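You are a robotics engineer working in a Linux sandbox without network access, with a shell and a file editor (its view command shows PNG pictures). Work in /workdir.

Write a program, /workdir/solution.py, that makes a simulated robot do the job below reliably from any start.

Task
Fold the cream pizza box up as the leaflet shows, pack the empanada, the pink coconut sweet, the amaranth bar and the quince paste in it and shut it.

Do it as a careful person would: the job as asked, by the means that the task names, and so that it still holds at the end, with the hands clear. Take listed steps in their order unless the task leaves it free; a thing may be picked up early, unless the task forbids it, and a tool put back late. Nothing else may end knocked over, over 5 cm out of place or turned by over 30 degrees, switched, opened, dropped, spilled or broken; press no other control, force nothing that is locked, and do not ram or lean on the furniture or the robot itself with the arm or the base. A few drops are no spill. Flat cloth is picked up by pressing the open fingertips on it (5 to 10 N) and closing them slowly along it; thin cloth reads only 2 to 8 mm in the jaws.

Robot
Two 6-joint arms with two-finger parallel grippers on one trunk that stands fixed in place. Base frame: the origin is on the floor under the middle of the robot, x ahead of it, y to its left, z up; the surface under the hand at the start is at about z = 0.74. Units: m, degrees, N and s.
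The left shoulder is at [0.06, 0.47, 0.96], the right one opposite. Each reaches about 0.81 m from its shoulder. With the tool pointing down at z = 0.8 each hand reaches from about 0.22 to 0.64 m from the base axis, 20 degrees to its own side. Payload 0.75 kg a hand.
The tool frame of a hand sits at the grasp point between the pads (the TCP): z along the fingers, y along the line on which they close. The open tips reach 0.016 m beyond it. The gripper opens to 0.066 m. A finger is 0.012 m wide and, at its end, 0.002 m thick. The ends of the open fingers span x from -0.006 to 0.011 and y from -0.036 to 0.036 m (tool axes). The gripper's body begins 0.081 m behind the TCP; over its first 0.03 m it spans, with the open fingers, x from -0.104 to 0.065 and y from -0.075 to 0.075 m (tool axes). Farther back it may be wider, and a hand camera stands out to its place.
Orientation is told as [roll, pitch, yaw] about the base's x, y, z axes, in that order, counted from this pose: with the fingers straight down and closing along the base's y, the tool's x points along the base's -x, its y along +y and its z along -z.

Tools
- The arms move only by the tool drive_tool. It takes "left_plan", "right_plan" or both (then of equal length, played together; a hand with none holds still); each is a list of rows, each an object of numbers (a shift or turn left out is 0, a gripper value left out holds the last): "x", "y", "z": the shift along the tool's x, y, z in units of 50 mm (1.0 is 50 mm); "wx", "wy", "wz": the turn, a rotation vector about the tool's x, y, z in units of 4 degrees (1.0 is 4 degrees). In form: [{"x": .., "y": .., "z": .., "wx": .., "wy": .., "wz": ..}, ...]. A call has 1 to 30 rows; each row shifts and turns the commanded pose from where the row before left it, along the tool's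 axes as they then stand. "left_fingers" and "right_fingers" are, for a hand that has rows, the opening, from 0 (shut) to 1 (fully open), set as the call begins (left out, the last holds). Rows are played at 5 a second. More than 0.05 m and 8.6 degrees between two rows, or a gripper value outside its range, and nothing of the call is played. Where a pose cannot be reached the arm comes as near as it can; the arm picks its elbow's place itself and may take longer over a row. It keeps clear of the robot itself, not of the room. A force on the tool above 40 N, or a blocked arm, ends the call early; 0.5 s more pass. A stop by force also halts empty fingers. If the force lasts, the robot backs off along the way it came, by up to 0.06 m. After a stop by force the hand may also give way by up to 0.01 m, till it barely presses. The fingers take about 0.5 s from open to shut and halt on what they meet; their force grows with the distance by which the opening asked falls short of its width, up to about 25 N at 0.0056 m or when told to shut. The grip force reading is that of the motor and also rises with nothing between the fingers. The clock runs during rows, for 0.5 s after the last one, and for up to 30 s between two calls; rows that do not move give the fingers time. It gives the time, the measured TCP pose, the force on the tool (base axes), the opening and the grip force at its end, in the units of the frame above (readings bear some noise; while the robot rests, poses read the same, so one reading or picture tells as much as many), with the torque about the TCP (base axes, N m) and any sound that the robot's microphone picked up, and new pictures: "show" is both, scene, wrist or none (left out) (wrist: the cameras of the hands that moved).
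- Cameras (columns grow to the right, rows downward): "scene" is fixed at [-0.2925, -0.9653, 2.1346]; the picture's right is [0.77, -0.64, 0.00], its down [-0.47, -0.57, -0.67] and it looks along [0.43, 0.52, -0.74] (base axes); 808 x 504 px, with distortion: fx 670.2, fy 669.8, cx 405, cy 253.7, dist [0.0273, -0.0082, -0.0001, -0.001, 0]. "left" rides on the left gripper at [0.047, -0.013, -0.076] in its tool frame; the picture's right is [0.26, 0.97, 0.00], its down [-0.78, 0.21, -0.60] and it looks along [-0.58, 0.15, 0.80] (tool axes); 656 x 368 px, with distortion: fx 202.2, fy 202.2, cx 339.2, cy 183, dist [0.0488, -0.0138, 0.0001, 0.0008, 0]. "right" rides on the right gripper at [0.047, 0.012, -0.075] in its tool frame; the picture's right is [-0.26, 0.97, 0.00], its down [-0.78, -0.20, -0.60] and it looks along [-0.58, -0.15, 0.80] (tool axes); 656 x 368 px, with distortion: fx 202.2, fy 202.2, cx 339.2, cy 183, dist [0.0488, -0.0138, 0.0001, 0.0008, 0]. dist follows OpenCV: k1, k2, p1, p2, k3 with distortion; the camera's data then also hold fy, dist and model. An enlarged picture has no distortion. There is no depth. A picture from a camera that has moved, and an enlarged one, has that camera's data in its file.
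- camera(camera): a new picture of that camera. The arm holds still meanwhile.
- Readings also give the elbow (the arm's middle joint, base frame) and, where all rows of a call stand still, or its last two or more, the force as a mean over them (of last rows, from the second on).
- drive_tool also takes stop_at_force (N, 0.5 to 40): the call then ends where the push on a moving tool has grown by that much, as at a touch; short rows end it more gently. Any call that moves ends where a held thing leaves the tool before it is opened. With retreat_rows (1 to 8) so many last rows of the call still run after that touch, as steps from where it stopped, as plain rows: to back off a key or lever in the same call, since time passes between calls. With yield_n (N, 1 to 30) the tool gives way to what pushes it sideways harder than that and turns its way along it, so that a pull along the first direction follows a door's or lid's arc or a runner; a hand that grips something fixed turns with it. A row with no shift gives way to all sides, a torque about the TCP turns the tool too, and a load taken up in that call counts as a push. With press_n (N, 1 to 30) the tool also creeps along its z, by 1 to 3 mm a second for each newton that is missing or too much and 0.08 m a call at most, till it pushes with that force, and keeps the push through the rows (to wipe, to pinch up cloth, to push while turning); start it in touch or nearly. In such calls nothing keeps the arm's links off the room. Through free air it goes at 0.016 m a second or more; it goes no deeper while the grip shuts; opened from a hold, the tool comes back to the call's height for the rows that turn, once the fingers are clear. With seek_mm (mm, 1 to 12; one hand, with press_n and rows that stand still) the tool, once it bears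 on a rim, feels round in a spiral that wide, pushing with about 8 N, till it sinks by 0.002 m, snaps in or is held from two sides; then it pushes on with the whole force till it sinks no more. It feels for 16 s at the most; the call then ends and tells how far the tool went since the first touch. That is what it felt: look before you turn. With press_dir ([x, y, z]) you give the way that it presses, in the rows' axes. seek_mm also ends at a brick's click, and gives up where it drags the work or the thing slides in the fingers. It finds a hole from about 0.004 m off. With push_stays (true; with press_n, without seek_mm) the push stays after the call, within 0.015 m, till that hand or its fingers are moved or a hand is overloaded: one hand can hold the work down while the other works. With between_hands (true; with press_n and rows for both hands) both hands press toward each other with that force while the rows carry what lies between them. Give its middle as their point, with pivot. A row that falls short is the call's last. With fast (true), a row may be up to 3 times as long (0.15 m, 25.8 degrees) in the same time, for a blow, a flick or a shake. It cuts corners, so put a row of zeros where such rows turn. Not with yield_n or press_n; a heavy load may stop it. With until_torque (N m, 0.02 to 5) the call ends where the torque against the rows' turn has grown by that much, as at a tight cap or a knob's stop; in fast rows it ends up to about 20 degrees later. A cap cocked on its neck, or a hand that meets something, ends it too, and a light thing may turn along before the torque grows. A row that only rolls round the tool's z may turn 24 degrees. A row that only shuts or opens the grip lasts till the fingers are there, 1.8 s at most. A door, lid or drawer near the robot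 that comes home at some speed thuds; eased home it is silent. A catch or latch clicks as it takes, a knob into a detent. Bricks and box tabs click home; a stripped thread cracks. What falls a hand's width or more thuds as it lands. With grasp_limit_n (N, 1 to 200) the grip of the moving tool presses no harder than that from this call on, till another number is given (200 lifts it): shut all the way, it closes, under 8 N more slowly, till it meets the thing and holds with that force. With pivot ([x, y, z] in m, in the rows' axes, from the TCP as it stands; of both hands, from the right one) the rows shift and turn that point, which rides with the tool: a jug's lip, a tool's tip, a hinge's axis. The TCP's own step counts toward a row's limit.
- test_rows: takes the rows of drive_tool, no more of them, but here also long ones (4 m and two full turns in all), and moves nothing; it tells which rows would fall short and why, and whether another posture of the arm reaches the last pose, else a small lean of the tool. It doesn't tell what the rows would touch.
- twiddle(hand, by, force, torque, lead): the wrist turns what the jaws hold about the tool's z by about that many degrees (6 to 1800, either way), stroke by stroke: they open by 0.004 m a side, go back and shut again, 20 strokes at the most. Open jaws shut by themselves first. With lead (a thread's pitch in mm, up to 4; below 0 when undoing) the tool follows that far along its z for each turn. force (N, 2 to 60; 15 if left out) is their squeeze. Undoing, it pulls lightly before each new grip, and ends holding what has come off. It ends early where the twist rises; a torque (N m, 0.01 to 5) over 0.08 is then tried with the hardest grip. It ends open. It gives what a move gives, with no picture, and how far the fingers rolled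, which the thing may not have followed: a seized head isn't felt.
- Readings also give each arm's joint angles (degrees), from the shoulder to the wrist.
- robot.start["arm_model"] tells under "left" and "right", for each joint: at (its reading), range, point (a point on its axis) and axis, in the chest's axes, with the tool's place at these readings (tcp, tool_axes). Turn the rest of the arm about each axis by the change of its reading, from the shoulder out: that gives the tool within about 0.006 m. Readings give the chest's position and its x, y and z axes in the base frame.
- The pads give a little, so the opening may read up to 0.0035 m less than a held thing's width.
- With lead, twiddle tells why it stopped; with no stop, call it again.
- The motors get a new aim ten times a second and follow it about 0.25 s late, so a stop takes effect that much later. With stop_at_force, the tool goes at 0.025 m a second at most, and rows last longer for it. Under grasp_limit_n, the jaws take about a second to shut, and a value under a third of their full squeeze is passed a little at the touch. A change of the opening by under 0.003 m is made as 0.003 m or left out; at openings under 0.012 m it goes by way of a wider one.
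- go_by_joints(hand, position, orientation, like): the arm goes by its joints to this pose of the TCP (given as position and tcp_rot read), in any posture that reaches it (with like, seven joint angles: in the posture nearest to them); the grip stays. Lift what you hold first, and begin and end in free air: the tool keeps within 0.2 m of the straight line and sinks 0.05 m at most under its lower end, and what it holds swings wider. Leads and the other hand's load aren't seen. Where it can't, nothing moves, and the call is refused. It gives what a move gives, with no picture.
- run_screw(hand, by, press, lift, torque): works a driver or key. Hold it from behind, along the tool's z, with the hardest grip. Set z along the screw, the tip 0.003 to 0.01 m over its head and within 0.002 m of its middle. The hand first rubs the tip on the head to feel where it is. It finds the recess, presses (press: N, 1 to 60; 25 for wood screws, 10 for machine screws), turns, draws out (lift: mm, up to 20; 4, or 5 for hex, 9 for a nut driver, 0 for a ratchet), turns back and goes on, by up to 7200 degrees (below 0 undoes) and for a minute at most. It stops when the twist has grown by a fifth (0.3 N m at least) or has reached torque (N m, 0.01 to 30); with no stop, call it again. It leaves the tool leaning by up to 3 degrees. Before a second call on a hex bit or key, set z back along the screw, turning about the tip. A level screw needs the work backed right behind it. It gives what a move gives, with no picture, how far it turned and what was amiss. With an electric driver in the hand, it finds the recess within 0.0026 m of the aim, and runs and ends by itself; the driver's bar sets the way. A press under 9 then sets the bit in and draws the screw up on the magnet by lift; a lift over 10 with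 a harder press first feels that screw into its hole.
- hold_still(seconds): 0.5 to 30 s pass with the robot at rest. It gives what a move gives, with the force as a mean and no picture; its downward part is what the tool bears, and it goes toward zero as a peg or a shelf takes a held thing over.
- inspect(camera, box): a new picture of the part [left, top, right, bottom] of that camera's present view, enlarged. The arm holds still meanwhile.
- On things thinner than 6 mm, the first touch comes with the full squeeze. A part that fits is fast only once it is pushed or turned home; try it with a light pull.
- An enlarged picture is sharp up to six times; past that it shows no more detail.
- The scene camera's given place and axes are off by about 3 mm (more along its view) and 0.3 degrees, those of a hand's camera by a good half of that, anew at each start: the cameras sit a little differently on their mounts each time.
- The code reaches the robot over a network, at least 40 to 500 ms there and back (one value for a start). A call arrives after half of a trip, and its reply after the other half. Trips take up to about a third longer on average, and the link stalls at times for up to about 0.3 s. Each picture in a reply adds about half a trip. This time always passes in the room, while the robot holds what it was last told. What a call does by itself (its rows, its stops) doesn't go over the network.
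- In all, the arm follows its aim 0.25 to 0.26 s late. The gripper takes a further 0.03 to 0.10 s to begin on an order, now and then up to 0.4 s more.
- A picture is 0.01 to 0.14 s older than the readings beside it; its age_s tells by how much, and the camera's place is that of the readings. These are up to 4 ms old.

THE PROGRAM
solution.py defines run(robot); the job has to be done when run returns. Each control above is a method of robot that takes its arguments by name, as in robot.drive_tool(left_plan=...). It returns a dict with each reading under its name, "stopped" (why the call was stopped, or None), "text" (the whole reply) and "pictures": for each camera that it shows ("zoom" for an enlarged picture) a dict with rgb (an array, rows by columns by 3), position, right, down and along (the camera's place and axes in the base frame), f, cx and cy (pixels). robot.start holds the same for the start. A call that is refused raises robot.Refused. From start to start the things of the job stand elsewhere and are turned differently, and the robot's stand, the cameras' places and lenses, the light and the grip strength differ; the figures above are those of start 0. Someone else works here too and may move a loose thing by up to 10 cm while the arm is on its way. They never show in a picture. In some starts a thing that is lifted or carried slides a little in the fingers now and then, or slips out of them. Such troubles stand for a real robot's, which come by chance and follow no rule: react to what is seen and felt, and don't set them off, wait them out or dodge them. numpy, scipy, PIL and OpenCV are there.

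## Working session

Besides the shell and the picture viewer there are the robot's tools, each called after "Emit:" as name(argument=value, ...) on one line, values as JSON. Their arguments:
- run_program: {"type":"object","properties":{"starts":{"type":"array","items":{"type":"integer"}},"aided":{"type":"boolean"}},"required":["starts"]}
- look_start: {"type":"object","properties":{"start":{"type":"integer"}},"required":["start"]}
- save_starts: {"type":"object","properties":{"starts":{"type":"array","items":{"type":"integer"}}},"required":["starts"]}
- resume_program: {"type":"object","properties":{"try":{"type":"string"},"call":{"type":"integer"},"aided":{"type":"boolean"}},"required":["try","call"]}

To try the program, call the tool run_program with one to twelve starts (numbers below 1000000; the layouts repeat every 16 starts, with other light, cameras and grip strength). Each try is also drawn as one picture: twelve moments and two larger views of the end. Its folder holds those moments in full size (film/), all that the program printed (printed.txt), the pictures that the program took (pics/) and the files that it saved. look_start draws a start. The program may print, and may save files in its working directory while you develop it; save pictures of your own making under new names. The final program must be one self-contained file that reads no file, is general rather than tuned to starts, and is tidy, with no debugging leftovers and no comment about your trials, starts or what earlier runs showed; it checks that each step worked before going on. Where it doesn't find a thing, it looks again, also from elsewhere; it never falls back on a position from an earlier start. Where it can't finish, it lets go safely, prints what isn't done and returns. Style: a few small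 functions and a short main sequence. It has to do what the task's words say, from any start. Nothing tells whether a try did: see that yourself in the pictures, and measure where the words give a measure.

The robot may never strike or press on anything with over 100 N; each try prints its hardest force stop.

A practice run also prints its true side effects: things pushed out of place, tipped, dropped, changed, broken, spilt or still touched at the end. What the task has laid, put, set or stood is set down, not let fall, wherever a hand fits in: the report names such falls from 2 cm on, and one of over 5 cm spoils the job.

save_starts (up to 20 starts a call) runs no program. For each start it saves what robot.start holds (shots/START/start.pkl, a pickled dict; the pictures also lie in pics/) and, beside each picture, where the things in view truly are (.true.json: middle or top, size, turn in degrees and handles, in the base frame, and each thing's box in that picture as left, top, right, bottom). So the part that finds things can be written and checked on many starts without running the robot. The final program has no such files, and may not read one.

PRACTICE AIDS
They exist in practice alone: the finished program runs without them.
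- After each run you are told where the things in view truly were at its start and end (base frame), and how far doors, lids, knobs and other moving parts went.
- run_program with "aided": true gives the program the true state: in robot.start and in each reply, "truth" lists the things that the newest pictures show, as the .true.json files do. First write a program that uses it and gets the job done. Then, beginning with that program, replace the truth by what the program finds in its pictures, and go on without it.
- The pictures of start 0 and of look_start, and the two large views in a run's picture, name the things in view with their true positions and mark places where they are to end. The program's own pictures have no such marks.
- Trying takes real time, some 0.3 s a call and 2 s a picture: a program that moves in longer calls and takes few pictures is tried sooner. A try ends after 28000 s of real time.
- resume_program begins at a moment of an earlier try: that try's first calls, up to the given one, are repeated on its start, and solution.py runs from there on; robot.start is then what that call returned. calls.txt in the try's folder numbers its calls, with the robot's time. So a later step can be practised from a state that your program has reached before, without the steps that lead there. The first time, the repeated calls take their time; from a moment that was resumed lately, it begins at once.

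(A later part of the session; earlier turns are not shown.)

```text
truly, at the start (base frame, m): cream pizza box middle [0.461, 0.041, 0.741], turned -8.0 degrees; empanada middle [0.463, -0.394, 0.759], turned -104.0 degrees; cream pizza box inside top [0.461, 0.043, 0.743], turned -8.0 degrees; pink coconut sweet middle [0.377, -0.381, 0.759], turned 166.0 degrees; amaranth bar middle [0.401, -0.281, 0.758], turned -108.0 degrees; quince paste middle [0.484, -0.294, 0.758], turned -100.0 degrees; cream pizza box left side middle [0.355, 0.055, 0.741], turned to 0.0 degrees (shut 90.0, open 0.0); cream pizza box left front ear middle [0.341, -0.056, 0.741], turned to -0.0 degrees (shut 90.0, open 0.0); cream pizza box front wall middle [0.446, -0.069, 0.741], turned to -0.0 degrees (shut 90.0, open 0.0); sweets board middle [0.431, -0.337, 0.744], turned 166.0 degrees; cream pizza box left back ear middle [0.37, 0.165, 0.741], turned to 0.0 degrees (shut 90.0, open 0.0); cream pizza box wall top middle [0.442, -0.097, 0.741], turned to -0.0 degrees (shut 90.0, open 0.0); cream pizza box inner wall middle [0.438, -0.124, 0.741], turned to 0.0 degrees (shut 90.0, open 0.0); cream pizza box back wall middle [0.475, 0.151, 0.741], turned to -0.0 degrees (shut 90.0, open 0.0); cream pizza box right side middle [0.566, 0.027, 0.741], turned to 0.0 degrees (shut 90.0, open 0.0); cream pizza box right front ear middle [0.551, -0.084, 0.741], turned to -0.0 degrees (shut 90.0, open 0.0)
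truly, at the end (base frame, m): cream pizza box inside top [0.378, -0.06, 0.743], turned 0.0 degrees; cream pizza box wall top middle [0.378, -0.145, 0.791], turned to 87.5 degrees (shut 90.0, open 0.0); cream pizza box front wall middle [0.378, -0.148, 0.766], turned to 89.4 degrees (shut 90.0, open 0.0); cream pizza box lid flap middle [0.378, -0.137, 0.769], turned to 86.8 degrees (shut 90.0, open 0.0); cream pizza box inner wall middle [0.378, -0.141, 0.767], turned to 91.7 degrees (shut 90.0, open 0.0); sweets board middle [0.431, -0.337, 0.744], turned 166.0 degrees; cream pizza box lid middle [0.378, -0.054, 0.79], turned to 92.9 degrees (shut 90.0, open 0.0); cream pizza box left lid wing middle [0.301, -0.058, 0.771], turned to 91.0 degrees (shut 90.0, open 0.0); cream pizza box left side middle [0.296, -0.062, 0.766], turned to 89.3 degrees (shut 90.0, open 0.0); cream pizza box right lid wing middle [0.453, -0.057, 0.771], turned to 95.5 degrees (shut 90.0, open 0.0); cream pizza box right side middle [0.459, -0.061, 0.766], turned to 90.3 degrees (shut 90.0, open 0.0); cream pizza box back wall middle [0.378, 0.026, 0.766], turned to 87.5 degrees (shut 90.0, open 0.0)
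truly, parts that move: cream pizza box left side turns from 90 (shut) to 0 (open) degrees: 0 at the start, 0 to 140.7 on the way, 89.3 at the end; cream pizza box left front ear turns from 90 (shut) to 0 (open) degrees: -0 at the start, -19.1 to 137.2 on the way, 89.6 at the end; cream pizza box front wall turns from 90 (shut) to 0 (open) degrees: -0 at the start, -0.1 to 90.6 on the way, 89.4 at the end; cream pizza box left back ear turns from 90 (shut) to 0 (open) degrees: 0 at the start, -12.8 to 152.2 on the way, 89.4 at the end; cream pizza box wall top turns from 90 (shut) to 0 (open) degrees: -0 at the start, -0 to 89.2 on the way, 87.5 at the end; cream pizza box inner wall turns from 90 (shut) to 0 (open) degrees: 0 at the start, 0 to 150.6 on the way, 91.7 at the end; cream pizza box back wall turns from 90 (shut) to 0 (open) degrees: -0 at the start, -0.1 to 90.5 on the way, 87.5 at the end; cream pizza box right side turns from 90 (shut) to 0 (open) degrees: 0 at the start, 0 to 141.8 on the way, 90.3 at the end
The box is folded, packed and shut.

start 301: the program ran to its end; ended at 1633 s after 865 calls; force stops 0; side effects: none; picture: runs/109_start301/film.png
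truly, at the start (base frame, m): cream pizza box middle [0.435, 0.091, 0.741], turned 31.0 degrees; empanada middle [0.476, -0.284, 0.759], turned 117.0 degrees; cream pizza box inside top [0.434, 0.093, 0.743], turned 31.0 degrees; pink coconut sweet middle [0.549, -0.238, 0.759], turned 27.0 degrees; amaranth bar middle [0.597, -0.33, 0.758], turned 113.0 degrees; quince paste middle [0.525, -0.374, 0.758], turned 121.0 degrees; cream pizza box left side middle [0.344, 0.037, 0.741], turned to 0.0 degrees (shut 90.0, open 0.0); cream pizza box left front ear middle [0.402, -0.06, 0.741], turned to -0.0 degrees (shut 90.0, open 0.0); cream pizza box left back ear middle [0.287, 0.132, 0.741], turned to 0.0 degrees (shut 90.0, open 0.0); cream pizza box front wall middle [0.492, -0.004, 0.741], turned to -0.0 degrees (shut 90.0, open 0.0); cream pizza box wall top middle [0.506, -0.028, 0.741], turned to -0.0 degrees (shut 90.0, open 0.0); cream pizza box back wall middle [0.378, 0.187, 0.741], turned to -0.0 degrees (shut 90.0, open 0.0); cream pizza box inner wall middle [0.52, -0.052, 0.741], turned to 0.0 degrees (shut 90.0, open 0.0); cream pizza box right side middle [0.526, 0.146, 0.741], turned to -0.0 degrees (shut 90.0, open 0.0); cream pizza box right front ear middle [0.584, 0.049, 0.741], turned to -0.0 degrees (shut 90.0, open 0.0); cream pizza box left lid wing middle [0.24, 0.232, 0.741], turned to 0.0 degrees (shut 90.0, open 0.0)
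truly, at the end (base frame, m): cream pizza box inside top [0.394, -0.055, 0.743], turned 0.0 degrees; cream pizza box wall top middle [0.394, -0.14, 0.791], turned to 87.4 degrees (shut 90.0, open 0.0); cream pizza box front wall middle [0.394, -0.143, 0.766], turned to 89.4 degrees (shut 90.0, open 0.0); cream pizza box lid flap middle [0.394, -0.132, 0.77], turned to 87.0 degrees (shut 90.0, open 0.0); cream pizza box left lid wing middle [0.317, -0.053, 0.771], turned to 92.3 degrees (shut 90.0, open 0.0); cream pizza box lid middle [0.394, -0.049, 0.79], turned to 92.6 degrees (shut 90.0, open 0.0); cream pizza box left side middle [0.312, -0.057, 0.766], turned to 89.3 degrees (shut 90.0, open 0.0); sweets board middle [0.537, -0.306, 0.744], turned 27.0 degrees; cream pizza box right lid wing middle [0.469, -0.052, 0.771], turned to 94.2 degrees (shut 90.0, open 0.0); cream pizza box right side middle [0.475, -0.056, 0.766], turned to 89.2 degrees (shut 90.0, open 0.0); cream pizza box back wall middle [0.393, 0.031, 0.766], turned to 87.4 degrees (shut 90.0, open 0.0)
truly, parts that move: cream pizza box left side turns from 90 (shut) to 0 (open) degrees: 0 at the start, 0 to 140.4 on the way, 89.3 at the end; cream pizza box left front ear turns from 90 (shut) to 0 (open) degrees: -0 at the start, -22 to 133.1 on the way, 89.6 at the end; cream pizza box left back ear turns from 90 (shut) to 0 (open) degrees: 0 at the start, -12.2 to 151.5 on the way, 89.4 at the end; cream pizza box front wall turns from 90 (shut) to 0 (open) degrees: -0 at the start, -0.1 to 91.3 on the way, 89.4 at the end; cream pizza box wall top turns from 90 (shut) to 0 (open) degrees: -0 at the start, -0 to 89.1 on the way, 87.4 at the end; cream pizza box back wall turns from 90 (shut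) to 0 (open) degrees: -0 at the start, -0.1 to 90.5 on the way, 87.4 at the end; cream pizza box inner wall turns from 90 (shut) to 0 (open) degrees: 0 at the start, 0 to 146.4 on the way, 91.8 at the end; cream pizza box right side turns from 90 (shut) to 0 (open) degrees: -0 at the start, -0 to 134.6 on the way, 89.2 at the end
The box is folded, packed and shut.

start 290: the program ran to its end; ended at 1597 s after 911 calls; force stops 0; side effects: none; picture: runs/109_start290/film.png
truly, at the start (base frame, m): cream pizza box middle [0.419, 0.199, 0.741], turned -2.0 degrees; empanada middle [0.506, -0.229, 0.759], turned 39.0 degrees; cream pizza box inside top [0.419, 0.2, 0.743], turned -2.0 degrees; pink coconut sweet middle [0.566, -0.292, 0.759], turned -51.0 degrees; amaranth bar middle [0.486, -0.357, 0.758], turned 35.0 degrees; quince paste middle [0.428, -0.296, 0.758], turned 43.0 degrees; sweets board middle [0.497, -0.294, 0.744], turned -51.0 degrees; cream pizza box inner wall middle [0.413, 0.032, 0.741], turned to 0.0 degrees (shut 90.0, open 0.0); cream pizza box wall top middle [0.414, 0.06, 0.741], turned to -0.0 degrees (shut 90.0, open 0.0); cream pizza box left front ear middle [0.309, 0.09, 0.741], turned to -0.0 degrees (shut 90.0, open 0.0); cream pizza box front wall middle [0.415, 0.088, 0.741], turned to -0.0 degrees (shut 90.0, open 0.0); cream pizza box left side middle [0.313, 0.203, 0.741], turned to 0.0 degrees (shut 90.0, open 0.0); cream pizza box right front ear middle [0.521, 0.083, 0.741], turned to -0.0 degrees (shut 90.0, open 0.0); cream pizza box right side middle [0.525, 0.195, 0.741], turned to 0.0 degrees (shut 90.0, open 0.0); cream pizza box left back ear middle [0.317, 0.313, 0.741], turned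 to 0.0 degrees (shut 90.0, open 0.0); cream pizza box back wall middle [0.423, 0.31, 0.741], turned to -0.0 degrees (shut 90.0, open 0.0)
truly, at the end (base frame, m): cream pizza box middle [0.414, -0.051, 0.741], turned 4.0 degrees; cream pizza box inside top [0.414, -0.05, 0.743], turned 4.0 degrees; cream pizza box wall top middle [0.42, -0.135, 0.791], turned to 87.8 degrees (shut 90.0, open 0.0); cream pizza box front wall middle [0.42, -0.138, 0.766], turned to 89.4 degrees (shut 90.0, open 0.0); cream pizza box lid flap middle [0.419, -0.126, 0.772], turned to 87.4 degrees (shut 90.0, open 0.0); cream pizza box left lid wing middle [0.338, -0.053, 0.772], turned to 92.8 degrees (shut 90.0, open 0.0); cream pizza box left side middle [0.332, -0.057, 0.766], turned to 89.2 degrees (shut 90.0, open 0.0); cream pizza box lid middle [0.413, -0.044, 0.791], turned to 92.2 degrees (shut 90.0, open 0.0); sweets board middle [0.497, -0.294, 0.744], turned -51.0 degrees; cream pizza box right lid wing middle [0.49, -0.042, 0.772], turned to 90.6 degrees (shut 90.0, open 0.0); cream pizza box right side middle [0.496, -0.046, 0.766], turned to 89.2 degrees (shut 90.0, open 0.0); cream pizza box back wall middle [0.408, 0.036, 0.766], turned to 87.4 degrees (shut 90.0, open 0.0)
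truly, parts that move: cream pizza box inner wall turns from 90 (shut) to 0 (open) degrees: 0 at the start, 0 to 150.4 on the way, 91.3 at the end; cream pizza box wall top turns from 90 (shut) to 0 (open) degrees: -0 at the start, -0 to 89.6 on the way, 87.8 at the end; cream pizza box left front ear turns from 90 (shut) to 0 (open) degrees: -0 at the start, -26 to 136.6 on the way, 89.6 at the end; cream pizza box front wall turns from 90 (shut) to 0 (open) degrees: -0 at the start, -0.1 to 90.6 on the way, 89.4 at the end; cream pizza box left side turns from 90 (shut) to 0 (open) degrees: 0 at the start, 0 to 140.2 on the way, 89.2 at the end; cream pizza box right front ear turns from 90 (shut) to 0 (open) degrees: -0 at the start, -23.4 to 139.8 on the way, 89.6 at the end; cream pizza box right side turns from 90 (shut) to 0 (open) degrees: 0 at the start, 0 to 141.3 on the way, 89.2 at the end; cream pizza box left back ear turns from 90 (shut) to 0 (open) degrees: 0 at the start, -11.8 to 153 on the way, 89.4 at the end
The box is folded, packed and shut.

start 291: the program ran to its end; ended at 2005 s after 973 calls; force stops 0; side effects: none; picture: runs/109_start291/film.png
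truly, at the start (base frame, m): cream pizza box middle [0.431, 0.072, 0.741], turned 29.0 degrees; empanada middle [0.427, -0.345, 0.759], turned -157.0 degrees; cream pizza box inside top [0.43, 0.074, 0.743], turned 29.0 degrees; pink coconut sweet middle [0.387, -0.268, 0.759], turned 113.0 degrees; amaranth bar middle [0.482, -0.228, 0.758], turned -161.0 degrees; quince paste middle [0.521, -0.303, 0.758], turned -153.0 degrees; cream pizza box left side middle [0.338, 0.021, 0.741], turned to 0.0 degrees (shut 90.0, open 0.0); cream pizza box left back ear middle [0.285, 0.118, 0.741], turned to 0.0 degrees (shut 90.0, open 0.0); sweets board middle [0.454, -0.285, 0.744], turned 113.0 degrees; cream pizza box back wall middle [0.377, 0.17, 0.741], turned to -0.0 degrees (shut 90.0, open 0.0); cream pizza box left front ear middle [0.393, -0.078, 0.741], turned to -0.0 degrees (shut 90.0, open 0.0); cream pizza box front wall middle [0.485, -0.025, 0.741], turned to -0.0 degrees (shut 90.0, open 0.0); cream pizza box wall top middle [0.498, -0.05, 0.741], turned to -0.0 degrees (shut 90.0, open 0.0); cream pizza box right side middle [0.524, 0.124, 0.741], turned to 0.0 degrees (shut 90.0, open 0.0); cream pizza box left lid wing middle [0.24, 0.219, 0.741], turned to 0.0 degrees (shut 90.0, open 0.0); cream pizza box inner wall middle [0.512, -0.074, 0.741], turned to 0.0 degrees (shut 90.0, open 0.0)
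truly, at the end (base frame, m): cream pizza box inside top [0.392, -0.058, 0.743], turned -1.0 degrees; cream pizza box wall top middle [0.391, -0.143, 0.791], turned to 85.9 degrees (shut 90.0, open 0.0); cream pizza box front wall middle [0.391, -0.146, 0.766], turned to 89.4 degrees (shut 90.0, open 0.0); cream pizza box lid flap middle [0.391, -0.135, 0.769], turned to 86.7 degrees (shut 90.0, open 0.0); cream pizza box inner wall middle [0.391, -0.139, 0.767], turned to 93.2 degrees (shut 90.0, open 0.0); sweets board middle [0.456, -0.284, 0.744], turned 113.0 degrees; cream pizza box lid middle [0.392, -0.052, 0.79], turned to 92.9 degrees (shut 90.0, open 0.0); cream pizza box left lid wing middle [0.316, -0.054, 0.771], turned to 92.1 degrees (shut 90.0, open 0.0); cream pizza box left side middle [0.31, -0.058, 0.766], turned to 89.3 degrees (shut 90.0, open 0.0); cream pizza box right lid wing middle [0.468, -0.056, 0.771], turned to 93.1 degrees (shut 90.0, open 0.0); cream pizza box right side middle [0.474, -0.06, 0.766], turned to 89.3 degrees (shut 90.0, open 0.0); cream pizza box back wall middle [0.393, 0.028, 0.766], turned to 87.5 degrees (shut 90.0, open 0.0); pizza box leaflet middle [0.711, 0.233, 0.873], turned -87.0 degrees
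truly, parts that move: cream pizza box left side turns from 90 (shut) to 0 (open) degrees: 0 at the start, 0 to 141.6 on the way, 89.3 at the end; cream pizza box left back ear turns from 90 (shut) to 0 (open) degrees: 0 at the start, -14.7 to 152.9 on the way, 89.5 at the end; cream pizza box back wall turns from 90 (shut) to 0 (open) degrees: -0 at the start, -0.1 to 90.5 on the way, 87.5 at the end; cream pizza box left front ear turns from 90 (shut) to 0 (open) degrees: -0 at the start, -20.9 to 138.6 on the way, 89.6 at the end; cream pizza box front wall turns from 90 (shut) to 0 (open) degrees: -0 at the start, -0.1 to 90.6 on the way, 89.4 at the end; cream pizza box wall top turns from 90 (shut) to 0 (open) degrees: -0 at the start, -0 to 87.7 on the way, 85.9 at the end; cream pizza box right side turns from 90 (shut) to 0 (open) degrees: 0 at the start, 0 to 140.6 on the way, 89.3 at the end; cream pizza box left lid wing turns from 90 (shut) to 0 (open) degrees: 0 at the start, 0 to 155.7 on the way, 92.1 at the end
The box is folded, packed and shut.

start 292: the program ran to its end; ended at 1542 s after 859 calls; force stops 0; side effects: none; picture: runs/109_start292/film.png
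truly, at the start (base frame, m): cream pizza box middle [0.463, 0.035, 0.741], turned 4.0 degrees; empanada middle [0.485, -0.31, 0.759], turned -37.0 degrees; cream pizza box inside top [0.463, 0.037, 0.743], turned 4.0 degrees; pink coconut sweet middle [0.439, -0.384, 0.759], turned -127.0 degrees; amaranth bar middle [0.357, -0.323, 0.758], turned -41.0 degrees; quince paste middle [0.401, -0.251, 0.758], turned -33.0 degrees; cream pizza box left side middle [0.357, 0.027, 0.741], turned to 0.0 degrees (shut 90.0, open 0.0); sweets board middle [0.42, -0.317, 0.744], turned -127.0 degrees; cream pizza box left back ear middle [0.349, 0.138, 0.741], turned to 0.0 degrees (shut 90.0, open 0.0); cream pizza box left front ear middle [0.365, -0.085, 0.741], turned to -0.0 degrees (shut 90.0, open 0.0); cream pizza box back wall middle [0.455, 0.146, 0.741], turned to -0.0 degrees (shut 90.0, open 0.0); cream pizza box front wall middle [0.471, -0.076, 0.741], turned to -0.0 degrees (shut 90.0, open 0.0); cream pizza box wall top middle [0.473, -0.104, 0.741], turned to -0.0 degrees (shut 90.0, open 0.0); cream pizza box inner wall middle [0.475, -0.131, 0.741], turned to 0.0 degrees (shut 90.0, open 0.0); cream pizza box left lid wing middle [0.351, 0.248, 0.741], turned to 0.0 degrees (shut 90.0, open 0.0); cream pizza box right side middle [0.569, 0.043, 0.741], turned to 0.0 degrees (shut 90.0, open 0.0)
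truly, at the end (base frame, m): cream pizza box inside top [0.392, -0.051, 0.743], turned 2.0 degrees; cream pizza box wall top middle [0.395, -0.136, 0.791], turned to 87.5 degrees (shut 90.0, open 0.0); cream pizza box front wall middle [0.395, -0.139, 0.766], turned to 89.4 degrees (shut 90.0, open 0.0); cream pizza box lid flap middle [0.395, -0.128, 0.769], turned to 86.5 degrees (shut 90.0, open 0.0); sweets board middle [0.421, -0.317, 0.744], turned -127.0 degrees; cream pizza box lid middle [0.392, -0.045, 0.79], turned to 93.1 degrees (shut 90.0, open 0.0); cream pizza box left lid wing middle [0.315, -0.051, 0.771], turned to 91.4 degrees (shut 90.0, open 0.0); cream pizza box left side middle [0.31, -0.055, 0.766], turned to 89.3 degrees (shut 90.0, open 0.0); cream pizza box right lid wing middle [0.468, -0.046, 0.771], turned to 92.7 degrees (shut 90.0, open 0.0); cream pizza box right side middle [0.474, -0.049, 0.766], turned to 89.7 degrees (shut 90.0, open 0.0); cream pizza box back wall middle [0.389, 0.035, 0.766], turned to 87.5 degrees (shut 90.0, open 0.0)
truly, parts that move: cream pizza box left side turns from 90 (shut) to 0 (open) degrees: 0 at the start, 0 to 139.9 on the way, 89.3 at the end; cream pizza box left back ear turns from 90 (shut) to 0 (open) degrees: 0 at the start, -11.2 to 152.3 on the way, 89.4 at the end; cream pizza box left front ear turns from 90 (shut) to 0 (open) degrees: -0 at the start, -26.1 to 136.6 on the way, 89.6 at the end; cream pizza box back wall turns from 90 (shut) to 0 (open) degrees: -0 at the start, -0.1 to 90.5 on the way, 87.5 at the end; cream pizza box front wall turns from 90 (shut) to 0 (open) degrees: -0 at the start, -0.1 to 90.8 on the way, 89.4 at the end; cream pizza box wall top turns from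 90 (shut) to 0 (open) degrees: -0 at the start, -0 to 89.4 on the way, 87.5 at the end; cream pizza box inner wall turns from 90 (shut) to 0 (open) degrees: 0 at the start, 0 to 147.4 on the way, 91.6 at the end; cream pizza box left lid wing turns from 90 (shut) to 0 (open) degrees: 0 at the start, 0 to 155.7 on the way, 91.4 at the end
The box is folded, packed and shut.

start 293: the program ran to its end; ended at 1804 s after 846 calls; force stops 0; side effects: none; picture: runs/109_start293/film.png
truly, at the start (base frame, m): cream pizza box middle [0.449, 0.079, 0.741], turned 15.0 degrees; empanada middle [0.457, -0.247, 0.759], turned 40.0 degrees; cream pizza box inside top [0.449, 0.081, 0.743], turned 15.0 degrees; pink coconut sweet middle [0.517, -0.309, 0.759], turned -50.0 degrees; amaranth bar middle [0.438, -0.375, 0.758], turned 36.0 degrees; quince paste middle [0.379, -0.314, 0.758], turned 44.0 degrees; cream pizza box left side middle [0.347, 0.051, 0.741], turned to 0.0 degrees (shut 90.0, open 0.0); cream pizza box left front ear middle [0.377, -0.057, 0.741], turned to -0.0 degrees (shut 90.0, open 0.0); cream pizza box left back ear middle [0.318, 0.158, 0.741], turned to 0.0 degrees (shut 90.0, open 0.0); sweets board middle [0.448, -0.312, 0.744], turned -50.0 degrees; cream pizza box front wall middle [0.479, -0.028, 0.741], turned to -0.0 degrees (shut 90.0, open 0.0); cream pizza box wall top middle [0.486, -0.055, 0.741], turned to -0.0 degrees (shut 90.0, open 0.0); cream pizza box inner wall middle [0.493, -0.082, 0.741], turned to 0.0 degrees (shut 90.0, open 0.0); cream pizza box back wall middle [0.42, 0.186, 0.741], turned to -0.0 degrees (shut 90.0, open 0.0); cream pizza box left lid wing middle [0.298, 0.266,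 0.741], turned to 0.0 degrees (shut 90.0, open 0.0); cream pizza box right side middle [0.552, 0.107, 0.741], turned to 0.0 degrees (shut 90.0, open 0.0)
truly, at the end (base frame, m): cream pizza box inside top [0.396, -0.045, 0.743], turned 3.0 degrees; cream pizza box wall top middle [0.401, -0.13, 0.791], turned to 87.2 degrees (shut 90.0, open 0.0); cream pizza box front wall middle [0.401, -0.133, 0.766], turned to 89.4 degrees (shut 90.0, open 0.0); cream pizza box lid flap middle [0.4, -0.122, 0.769], turned to 86.8 degrees (shut 90.0, open 0.0); sweets board middle [0.449, -0.311, 0.744], turned -51.0 degrees; cream pizza box lid middle [0.395, -0.04, 0.79], turned to 92.8 degrees (shut 90.0, open 0.0); cream pizza box left lid wing middle [0.319, -0.047, 0.771], turned to 92.6 degrees (shut 90.0, open 0.0); cream pizza box left side middle [0.315, -0.052, 0.766], turned to 90.5 degrees (shut 90.0, open 0.0); cream pizza box right lid wing middle [0.469, -0.038, 0.771], turned to 99.5 degrees (shut 90.0, open 0.0); cream pizza box right side middle [0.477, -0.042, 0.766], turned to 90.2 degrees (shut 90.0, open 0.0); cream pizza box back wall middle [0.39, 0.041, 0.766], turned to 87.5 degrees (shut 90.0, open 0.0)
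truly, parts that move: cream pizza box left side turns from 90 (shut) to 0 (open) degrees: 0 at the start, 0 to 140.5 on the way, 90.5 at the end; cream pizza box left front ear turns from 90 (shut) to 0 (open) degrees: -0 at the start, -24.8 to 134.8 on the way, 89.6 at the end; cream pizza box left back ear turns from 90 (shut) to 0 (open) degrees: 0 at the start, -12.4 to 154.5 on the way, 89.5 at the end; cream pizza box front wall turns from 90 (shut) to 0 (open) degrees: -0 at the start, -0.1 to 90.6 on the way, 89.4 at the end; cream pizza box wall top turns from 90 (shut) to 0 (open) degrees: -0 at the start, -0 to 89 on the way, 87.2 at the end; cream pizza box inner wall turns from 90 (shut) to 0 (open) degrees: 0 at the start, 0 to 147.9 on the way, 91.9 at the end; cream pizza box back wall turns from 90 (shut) to 0 (open) degrees: -0 at the start, -0.2 to 90.5 on the way, 87.5 at the end; cream pizza box left lid wing turns from 90 (shut) to 0 (open) degrees: 0 at the start, 0 to 156 on the way, 92.6 at the end
The box is folded, packed and shut.
```

```bash
cd /workdir && cmp solution.py tmp/solution_108.py && echo same; python3 tmp/final.py 109; cat src/7_food.py
```

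```text
same
# ---------------------------------------------------------------- the food

def oblong(length, width):
    return np.array([(1, 1), (-1, 1), (-1, -1), (1, -1)]) * [length / 2, width / 2]


def arc(radii, span, y=0):
    return np.array([cs(angle) * radii + [0, y] for angle in range(0, span + 1, 15)])


def outline(top, T):
    return apply(T, np.insert(top, 2, 0, axis=1))[:, :2].astype(np.float32)


def overlap(shape, others):
    return sum(cv2.intersectConvexConvex(shape, other)[0] for other in others)


# A tint is (red - green, green - blue) / red. Where the quince paste mirrors a lamp it is as pink as the sweet,
# and only its dark rim tells them apart.
TINTS = {'brown': [(0.19, 0.32), (0.28, 0.3), (0.33, 0.34)], 'yellow': [(0.11, 0.22), (0.16, 0.245)],
         'red': [(0.2, -0.11), (0.28, -0.15), (0.3, -0.06), (0.38, -0.04), (0.46, -0.02), (0.54, 0.02), (0.66, 0.07)],
         'wood and card': [(0.14, 0.17), (0.18, 0.19), (0.24, 0.19), (0.04, 0.05), (0.1, 0.1)]}
# Plain is the score of a plain sighting. The place is in the box; the hand's lean keeps it within reach.
Food = namedtuple('Food', 'name top symmetry colour dark plain place lean')
FOODS = [Food('empanada', arc([39.5, 37], 180, -18.5), 360, 'brown', None, 0.45, (-31, 35), 18),
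         Food('amaranth bar', oblong(70, 36), 180, 'yellow', None, 0.25, (32, 38), 18),
         Food('pink coconut sweet', arc([23, 23], 345), 1, 'red', False, 0.55, (-27, -38), 8),
         Food('quince paste', oblong(50, 36), 180, 'red', True, 0.6, (32, -38), 8)]
PLAIN, FAIR = 1, 0.6
BOARD = 9
# Postures for looking over the table and into the box, as arguments of post().
OVER_TABLE = [(350, -290, 210, 180, 10, 0), (470, -290, 190, 180, 10, 0), (400, -200, 170, -90, 18, 90),
              (340, -260, 200, -60, 8, -40)]
OVER_BOX = [(0, -45, 130, -90, 0, 90), (35, -35, 90, -90, 8, 90), (-30, 0, 110, -90, 18, 90)]


def mismatch(colour, clipped, brightest, tint):
    """How far colours are from a tint, once their over-exposed channels are restored to suit it."""
    shade = np.array([1, 1 - tint[0], 1 - sum(tint)])
    level = np.minimum((colour / shade).max(-1), brightest)
    colour = np.maximum(colour, clipped * level[..., None] * shade)
    return ((-np.diff(colour) / (colour[..., :1] + 2) - tint) ** 2).sum(-1)


def likeness(view, food, ground):
    """For points of a 2 mm grid, the chance that the picture shows this food there."""
    pixels = view.project(ground)
    seen = view.sample(view.clear, pixels) * (apply(inv(view.T), ground)[..., 2] > 25) * (ground[..., 0] > 250)
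    colour, raw = (view.sample(cv2.GaussianBlur(image, (0, 0), 1), pixels) for image in (view.rgb, view.raw))
    light, near = cv2.blur(seen * colour[..., 0], (45, 45)) / (cv2.blur(seen, (45, 45)) + 0.01), {}
    for name, tints in TINTS.items():
        brightest = light * (1.14 if name == 'wood and card' else 1.5)
        near[name] = np.exp(-np.min([mismatch(colour, raw > 247, brightest, tint) for tint in tints], axis=0) / 0.0015)
    chance = seen * near[food.colour] / (sum(near.values()) + 1e-4)
    if food.dark is not None:
        chance *= (cv2.blur(chance * (colour[..., 1] < 0.53 * colour[..., 0]), (25, 25)) > 0.02) == food.dark
    return chance.astype(np.float32)


def spot(view, food, near, reach):
    """How plainly the food is seen within reach of a point and on its level, and the pose of its underside."""
    steps = np.arange(-reach - 50, reach + 51, 2.0)
    table = likeness(view, food, np.stack([*np.meshgrid(steps, steps), np.full((len(steps),) * 2, 14)], -1) + near)
    fits = []
    for yaw in range(0, food.symmetry, 4):
        corners = np.round(8 * food.top @ turn(Z, yaw)[:2, :2].T + 400).astype(np.int32)
        shape = cv2.fillConvexPoly(np.zeros((51, 51), np.uint8), corners, 1, shift=4)
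        around = cv2.dilate(shape, np.ones((13, 13))) - shape
        template = shape / shape.sum() - 1.5 * around / around.sum()
        _, best, _, cell = cv2.minMaxLoc(cv2.matchTemplate(table, template.astype(np.float32), cv2.TM_CCORR))
        fits.append((best, 2 * cell[0] - reach, 2 * cell[1] - reach, yaw))
    best, x, y, yaw = max(fits)
    return best, pose(near + [x, y, 0], turn(Z, yaw))


def locate(view, food, near, reach, least=PLAIN):
    """The food's pose, if it is fairly well seen just where it was expected or well enough within reach of that."""
    score, T = spot(view, food, near, 24)
    if score > FAIR * food.plain and np.linalg.norm(T[:3, 3] - near) < 12:
        return T
    score, T = spot(view, food, near, reach)
    return T if score > least * food.plain else None


def grasp(food, T, ahead):
    """Tool pose that takes the food across its width, with the camera looking roughly along a bearing."""
    turns = 90 if food.symmetry == 1 else 180
    look = turns * round((ahead - heading(T)) / turns)
    return post(T, 0, 0, 4.5, look + 180, food.lean, look)


def neighbours(view, box, food, T):
    """The outlines of the other unpacked foods that lie near this one."""
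    others = [each for each in FOODS if each.name not in box.contents | {food.name}]
    seen = [(each.top, locate(view, each, T[:3, 3], 130, FAIR)) for each in others]
    return [outline(top, place) for top, place in seen if place is not None and gap(place, T)[0] > 18]


def hover(arm, box, food):
    """Find the food and stop above it, where it is seen to lie still; give its pose, or None, and its neighbours."""
    lookouts = [post(on_table(0, 0), *each) for each in OVER_TABLE] + [post(box.T, *each) for each in OVER_BOX]
    for least, lookout in product((PLAIN, FAIR), lookouts):
        arm.travel(lookout, 130, grip=66)
        overview = arm.view()
        T, ahead = locate(overview, food, np.array([450, -210, TABLE + BOARD]), 280, least), 30
        if T is not None and gap(T, box.T)[0] < 165:
            ahead = heading(box.T) + 90
        for _ in range(3):
            if T is None:
                break
            goal = grasp(food, T, ahead)
            arm.travel(up(goal, 55), 90)
            T, ahead = locate(arm.view(), food, T[:3, 3], 120, least), heading(-goal)
            if T is not None and gap(grasp(food, T, ahead), goal)[0] < 15:
                return T, neighbours(overview, box, food, T)
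    return None, []


def holding(arm):
    return 12 < arm.width < 58


def feel_down(arm, goal, opening):
    """Lower the fingers till their tips touch something; give how far above the goal that is."""
    arm.move([up(goal, 35), up(goal, 18)], step=8, grip=opening, rest=1)
    for height in range(14, -11, -4):
        before = arm.T[2, 3]
        arm.move(up(goal, height), rest=1)
        if arm.T[2, 3] > max(before - 1.5, arm.goal[2, 3] + 2):
            break
    return arm.T[2, 3] - goal[2, 3]


def take(arm, food, T, margin):
    """Feel with the open fingers for the level that the food lies on and take it gently; give the pose
    in which it was taken, or None if something is under a fingertip."""
    goal = grasp(food, T, heading(-arm.goal))
    level = feel_down(arm, goal, np.ptp(food.top[:, 1]) + margin)
    if level > 2:
        return arm.move(up(goal, 55), step=8)
    if level < -7:
        goal = up(goal @ pose([-4, 0, 0]), -7.5)
    arm.move(goal, rest=1)
    arm.move(goal, grip=0, limit=4, rest=7)
    arm.move(up(goal, 30), step=8)
    return goal


def make_room(arm, food, T, beside):
    """If its neighbours leave the fingers no room, push the food along its length to where they do, and say so."""
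    goal, (length, width) = grasp(food, T, heading(-arm.goal)), np.ptp(food.top, axis=0)
    frame = pose(T[:3, 3], turn(Z, heading(-goal)))
    along = lambda shift: pose(shift * frame[:3, 0])
    behind = lambda shift: along(-np.sign(shift) * (length / 2 + 16))
    covered = lambda top, place: overlap(outline(top, place), beside)

    def cost(shift):
        grasping, pushing = covered(oblong(30, width + 44), along(shift) @ frame), covered(oblong(24, 24), behind(shift) @ frame)
        return grasping + covered(food.top, along(shift) @ T) / 4 + (abs(shift) + 10 * pushing if shift else 0)

    shift = min(range(-70, 71, 10), key=cost)
    if shift:
        start = behind(shift) @ goal
        arm.move(up(start, 55), grip=14)
        if feel_down(arm, start, 14) < 2:
            arm.move([up(start, 2), up(along(shift + 10 * np.sign(shift)) @ start, 2)], step=6, rest=1)
        arm.move(up(arm.goal, 55), step=8)
    return shift != 0


def set_down(arm, food, T):
    """Lower the hand, let go and draw back; tell whether it held something till then."""
    arm.move(up(T, 10), step=10)
    arm.move(T, step=3, rest=1)
    held = holding(arm)
    arm.move(T, grip=max(arm.width + 8, np.ptp(food.top[:, 1]) + 6), rest=3)
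    arm.move([T @ pose([0, 0, -30]), up(T @ pose([0, 0, -30]), 45)], step=10)
    return held


def seat(box, food, z=3, v=None):
    return box.T @ pose([food.place[0], food.place[1] if v is None else v, z], turn(Z, 90))


def put(arm, box, food):
    """Carry the food low, lift it only to pass the front wall, see how it sits in the fingers and set it down."""
    at = lambda z, v=None: grasp(food, seat(box, food, z, v), heading(box.T) + 90)
    inside = food.top[:, 0].max() - 59
    if confirm(arm, box) and apply(inv(box.T), arm.T[:3, 3])[1] < -140:
        path = [at(39, -145), at(67, -140)]
    else:
        path = [up(arm.goal, at(67)[2, 3] - arm.goal[2, 3])]
    if holding(arm):
        arm.move(path + [at(67, inside), at(47, inside)], step=18)
    if holding(arm):
        require(confirm(arm, box), 'the box is not where it was')
        above = seat(box, food, 47, inside)[:3, 3]
        seen = locate(arm.view(), food, above, 32)
        slip = np.zeros(3) if seen is None else (seen[:3, 3] - above - (arm.T - at(47, inside))[:3, 3]) * [1, 1, 0]
        shift = pose(-unit(slip) * max(np.linalg.norm(slip) - 7, 0))
        arm.move(shift @ at(47), step=18)
        if holding(arm) and set_down(arm, food, shift @ at(3)):
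            box.contents.add(food.name)


def well_placed(box, food, T):
    """Whether food with this pose lies in the box, clear of the wings, the flap and the places of the food to come."""
    wanted = [outline(1.25 * each.top, seat(box, each)) for each in FOODS if each.name not in box.contents | {food.name}]
    u, v = outline(food.top, inv(box.T) @ T).T
    return np.abs(u).max() < 72 and -72 < v.min() and v.max() < 88 and overlap(outline(food.top, T), wanted) < 30


def packed(view, box, food):
    T = locate(view, food, seat(box, food)[:3, 3], 110)
    return T is not None and well_placed(box, food, T)


def missing(arm, box, foods):
    """Which of these foods are not seen to be packed from any of several places."""
    for stance in OVER_BOX:
        if foods:
            arm.travel(post(box.T, *stance), grip=66)
            require(confirm(arm, box), 'the box is not where it was')
            view = arm.view()
            foods = [food for food in foods if not packed(view, box, food)]
    return foods


def carry(arm, box, food, taken):
    """Put the food into the box, or else back where it was taken."""
    box.contents.discard(food.name)
    try:
        put(arm, box, food)
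    except Mishap:
        if holding(arm):
            arm.travel(up(taken, 30), 90)
            set_down(arm, food, taken)
        raise


def pack_one(arm, box, food):
    """Move the food until it has been set down in the box and is seen to lie well there, or is seen nowhere else.
    Food that has slipped into the box is taken up again, if the fingers fit round it."""
    for failures, (margin, lean) in enumerate(zip((24, 24, 24, 14, 10, 10), food.lean - np.array([0, 0, 8, 8, 12, 0]))):
        food = food._replace(lean=lean)
        T, beside = hover(arm, box, food)
        if T is None:
            return require(food.name in box.contents, f'the {food.name} cannot be found')
        if well_placed(box, food, T) and (food.name in box.contents or failures > 4):
            return box.contents.add(food.name)
        if failures < 5 and make_room(arm, food, T, beside):
            continue
        taken = take(arm, food, T, margin)
        if taken is not None:
            carry(arm, box, food, taken)
            if food.name in box.contents and not missing(arm, box, [food]):
                return
    raise Mishap(f'the {food.name} is not in the box')
```

View /workdir/tmp/final_109.png

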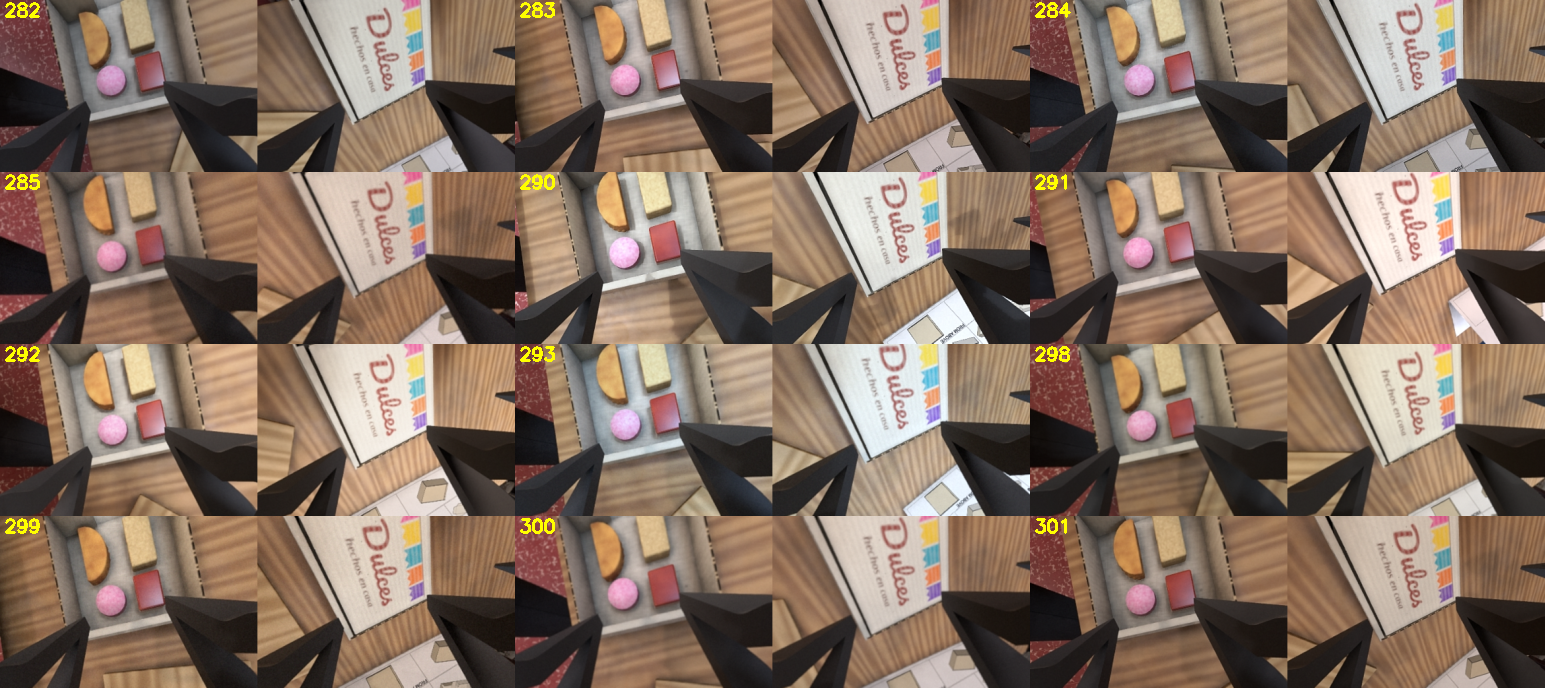

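```bash
cd /workdir && R=runs/109_start283; tail -135 $R/calls.txt | awk '{printf "%s:%s:%s ", $1,$2,substr($4,1,3)} END{print ""}'; ls $R/pics/*.png | sort -t/ -k4 -n | tail -32 | xargs -n1 basename | tr '\n' ' '; cat $R/pics/$(ls $R/pics | grep json | sort -n | tail -1); ls $R/film; cat mont.py | head -30
```

```text
868:1425.9:dri 869:1426.7:dri 870:1429.5:dri 871:1429.6:cam 872:1429.8:cam 873:1431.4:cam 874:1436.2:dri 875:1436.3:cam 876:1438.9:dri 877:1439.0:cam 878:1441.2:dri 879:1442.2:dri 880:1443.2:dri 881:1444.2:dri 882:1445.2:dri 883:1446.2:dri 884:1447.2:dri 885:1448.2:dri 886:1449.2:dri 887:1452.8:dri 888:1454.2:dri 889:1454.3:cam 890:1454.4:cam 891:1462.2:dri 892:1462.3:cam 893:1462.5:cam 894:1465.1:cam 895:1466.0:dri 896:1467.4:dri 897:1469.0:dri 898:1470.6:dri 899:1472.8:dri 900:1473.6:dri 901:1475.2:dri 902:1475.3:cam 903:1475.4:cam 904:1477.1:cam 905:1481.8:dri 906:1481.9:cam 907:1485.0:dri 908:1485.0:cam 909:1487.2:dri 910:1488.2:dri 911:1489.1:dri 912:1490.1:dri 913:1491.1:dri 914:1492.1:dri 915:1493.1:dri 916:1494.1:dri 917:1495.1:dri 918:1499.9:dri 919:1501.3:dri 920:1501.3:cam 921:1501.5:cam 922:1509.0:dri 923:1509.1:cam 924:1509.2:cam 925:1512.4:cam 926:1513.5:dri 927:1514.9:dri 928:1516.5:dri 929:1518.1:dri 930:1520.3:dri 931:1521.1:dri 932:1522.7:dri 933:1522.8:cam 934:1522.9:cam 935:1524.6:cam 936:1526.2:dri 937:1526.3:cam 938:1526.5:cam 939:1529.6:cam 940:1530.5:dri 941:1531.9:dri 942:1532.0:cam 943:1532.1:cam 944:1533.7:cam 945:1535.5:dri 946:1535.5:cam 947:1535.7:cam 948:1539.3:cam 949:1540.2:dri 950:1547.0:dri 951:1548.4:dri 952:1548.5:cam 953:1548.7:cam 954:1552.0:dri 955:1553.3:dri 956:1554.2:dri 957:1561.2:dri 958:1562.2:dri 959:1562.3:cam 960:1562.4:cam 961:1564.2:dri 962:1566.2:dri 963:1571.4:dri 964:1576.1:dri 965:1576.9:dri 966:1578.3:dri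 967:1579.3:dri 968:1580.7:dri 969:1585.8:dri 970:1585.8:cam 971:1586.0:cam 972:1587.7:dri 973:1589.1:dri 974:1591.3:dri 975:1592.7:dri 976:1593.9:dri 977:1595.1:dri 978:1596.1:dri 979:1597.1:dri 980:1598.1:dri 981:1599.1:dri 982:1600.1:dri 983:1601.1:dri 984:1602.1:dri 985:1603.9:dri 986:1604.9:dri 987:1606.1:dri 988:1608.7:dri 989:1610.4:dri 990:1613.2:dri 991:1623.8:hol 992:1624.6:dri 993:1624.7:cam 994:1624.8:cam 995:1625.4:cam 996:1627.2:dri 997:1629.0:dri 998:1630.2:dri 999:1632.1:dri 1000:1638.8:dri 1001:1641.4:dri 1002:1645.7:dri 
955_right.png 963_right.png 964_left.png 965_right.png 967_right.png 969_right.png 982_right.png 983_left.png 985_right.png 986_left.png 987_right.png 995_right.png 996_left.png 997_right.png 999_right.png 1000_left.png 1001_right.png 1004_right.png 1005_left.png 1006_right.png 1008_right.png 1009_left.png 1010_right.png 1014_right.png 1015_left.png 1021_left.png 1022_right.png 1033_right.png 1034_left.png 1056_right.png 1057_left.png 1058_right.png {"position": [0.3463, -0.1578, 0.985], "right": [0.266, 0.8597, 0.436], "down": [0.7816, -0.4571, 0.4244], "along": [0.5642, 0.2279, -0.7936], "f": 202.2, "cx": 339.2, "cy": 183.0, "fy": 202.2, "dist": [0.0488, -0.0138, 0.0001, 0.0008, 0], "model": "radial", "age_s": 0.04}00_0s.png
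01_64s.png
02_99s.png
03_158s.png
04_259s.png
05_365s.png
06_576s.png
07_750s.png
08_931s.png
09_1145s.png
10_1351s.png
11_1646s.png
import sys, cv2, numpy as np
def mont(files, out, cols=2, w=None):
    ims=[cv2.imread(f) for f in files]
    if w is None: w=ims[0].shape[1]
    ims=[cv2.resize(i,(w,int(i.shape[0]*w/i.shape[1])),interpolation=cv2.INTER_AREA if i.shape[1]>w else cv2.INTER_CUBIC) for i in ims]
    h=max(i.shape[0] for i in ims)
    ims=[np.vstack([i,np.zeros((h-i.shape[0],w,3),np.uint8)]) for i in ims]
    for i,f in zip(ims,files): cv2.putText(i,f.split('/')[-1],(3,14),0,0.45,(0,255,255),1)
    while len(ims)%cols: ims.append(np.zeros_like(ims[0]))
    cv2.imwrite(out,np.vstack([np.hstack(ims[r:r+cols]) for r in range(0,len(ims),cols)]))
if __name__=='__main__':
    mont(sys.argv[4:],sys.argv[1],int(sys.argv[2]),int(sys.argv[3]) or None)
```

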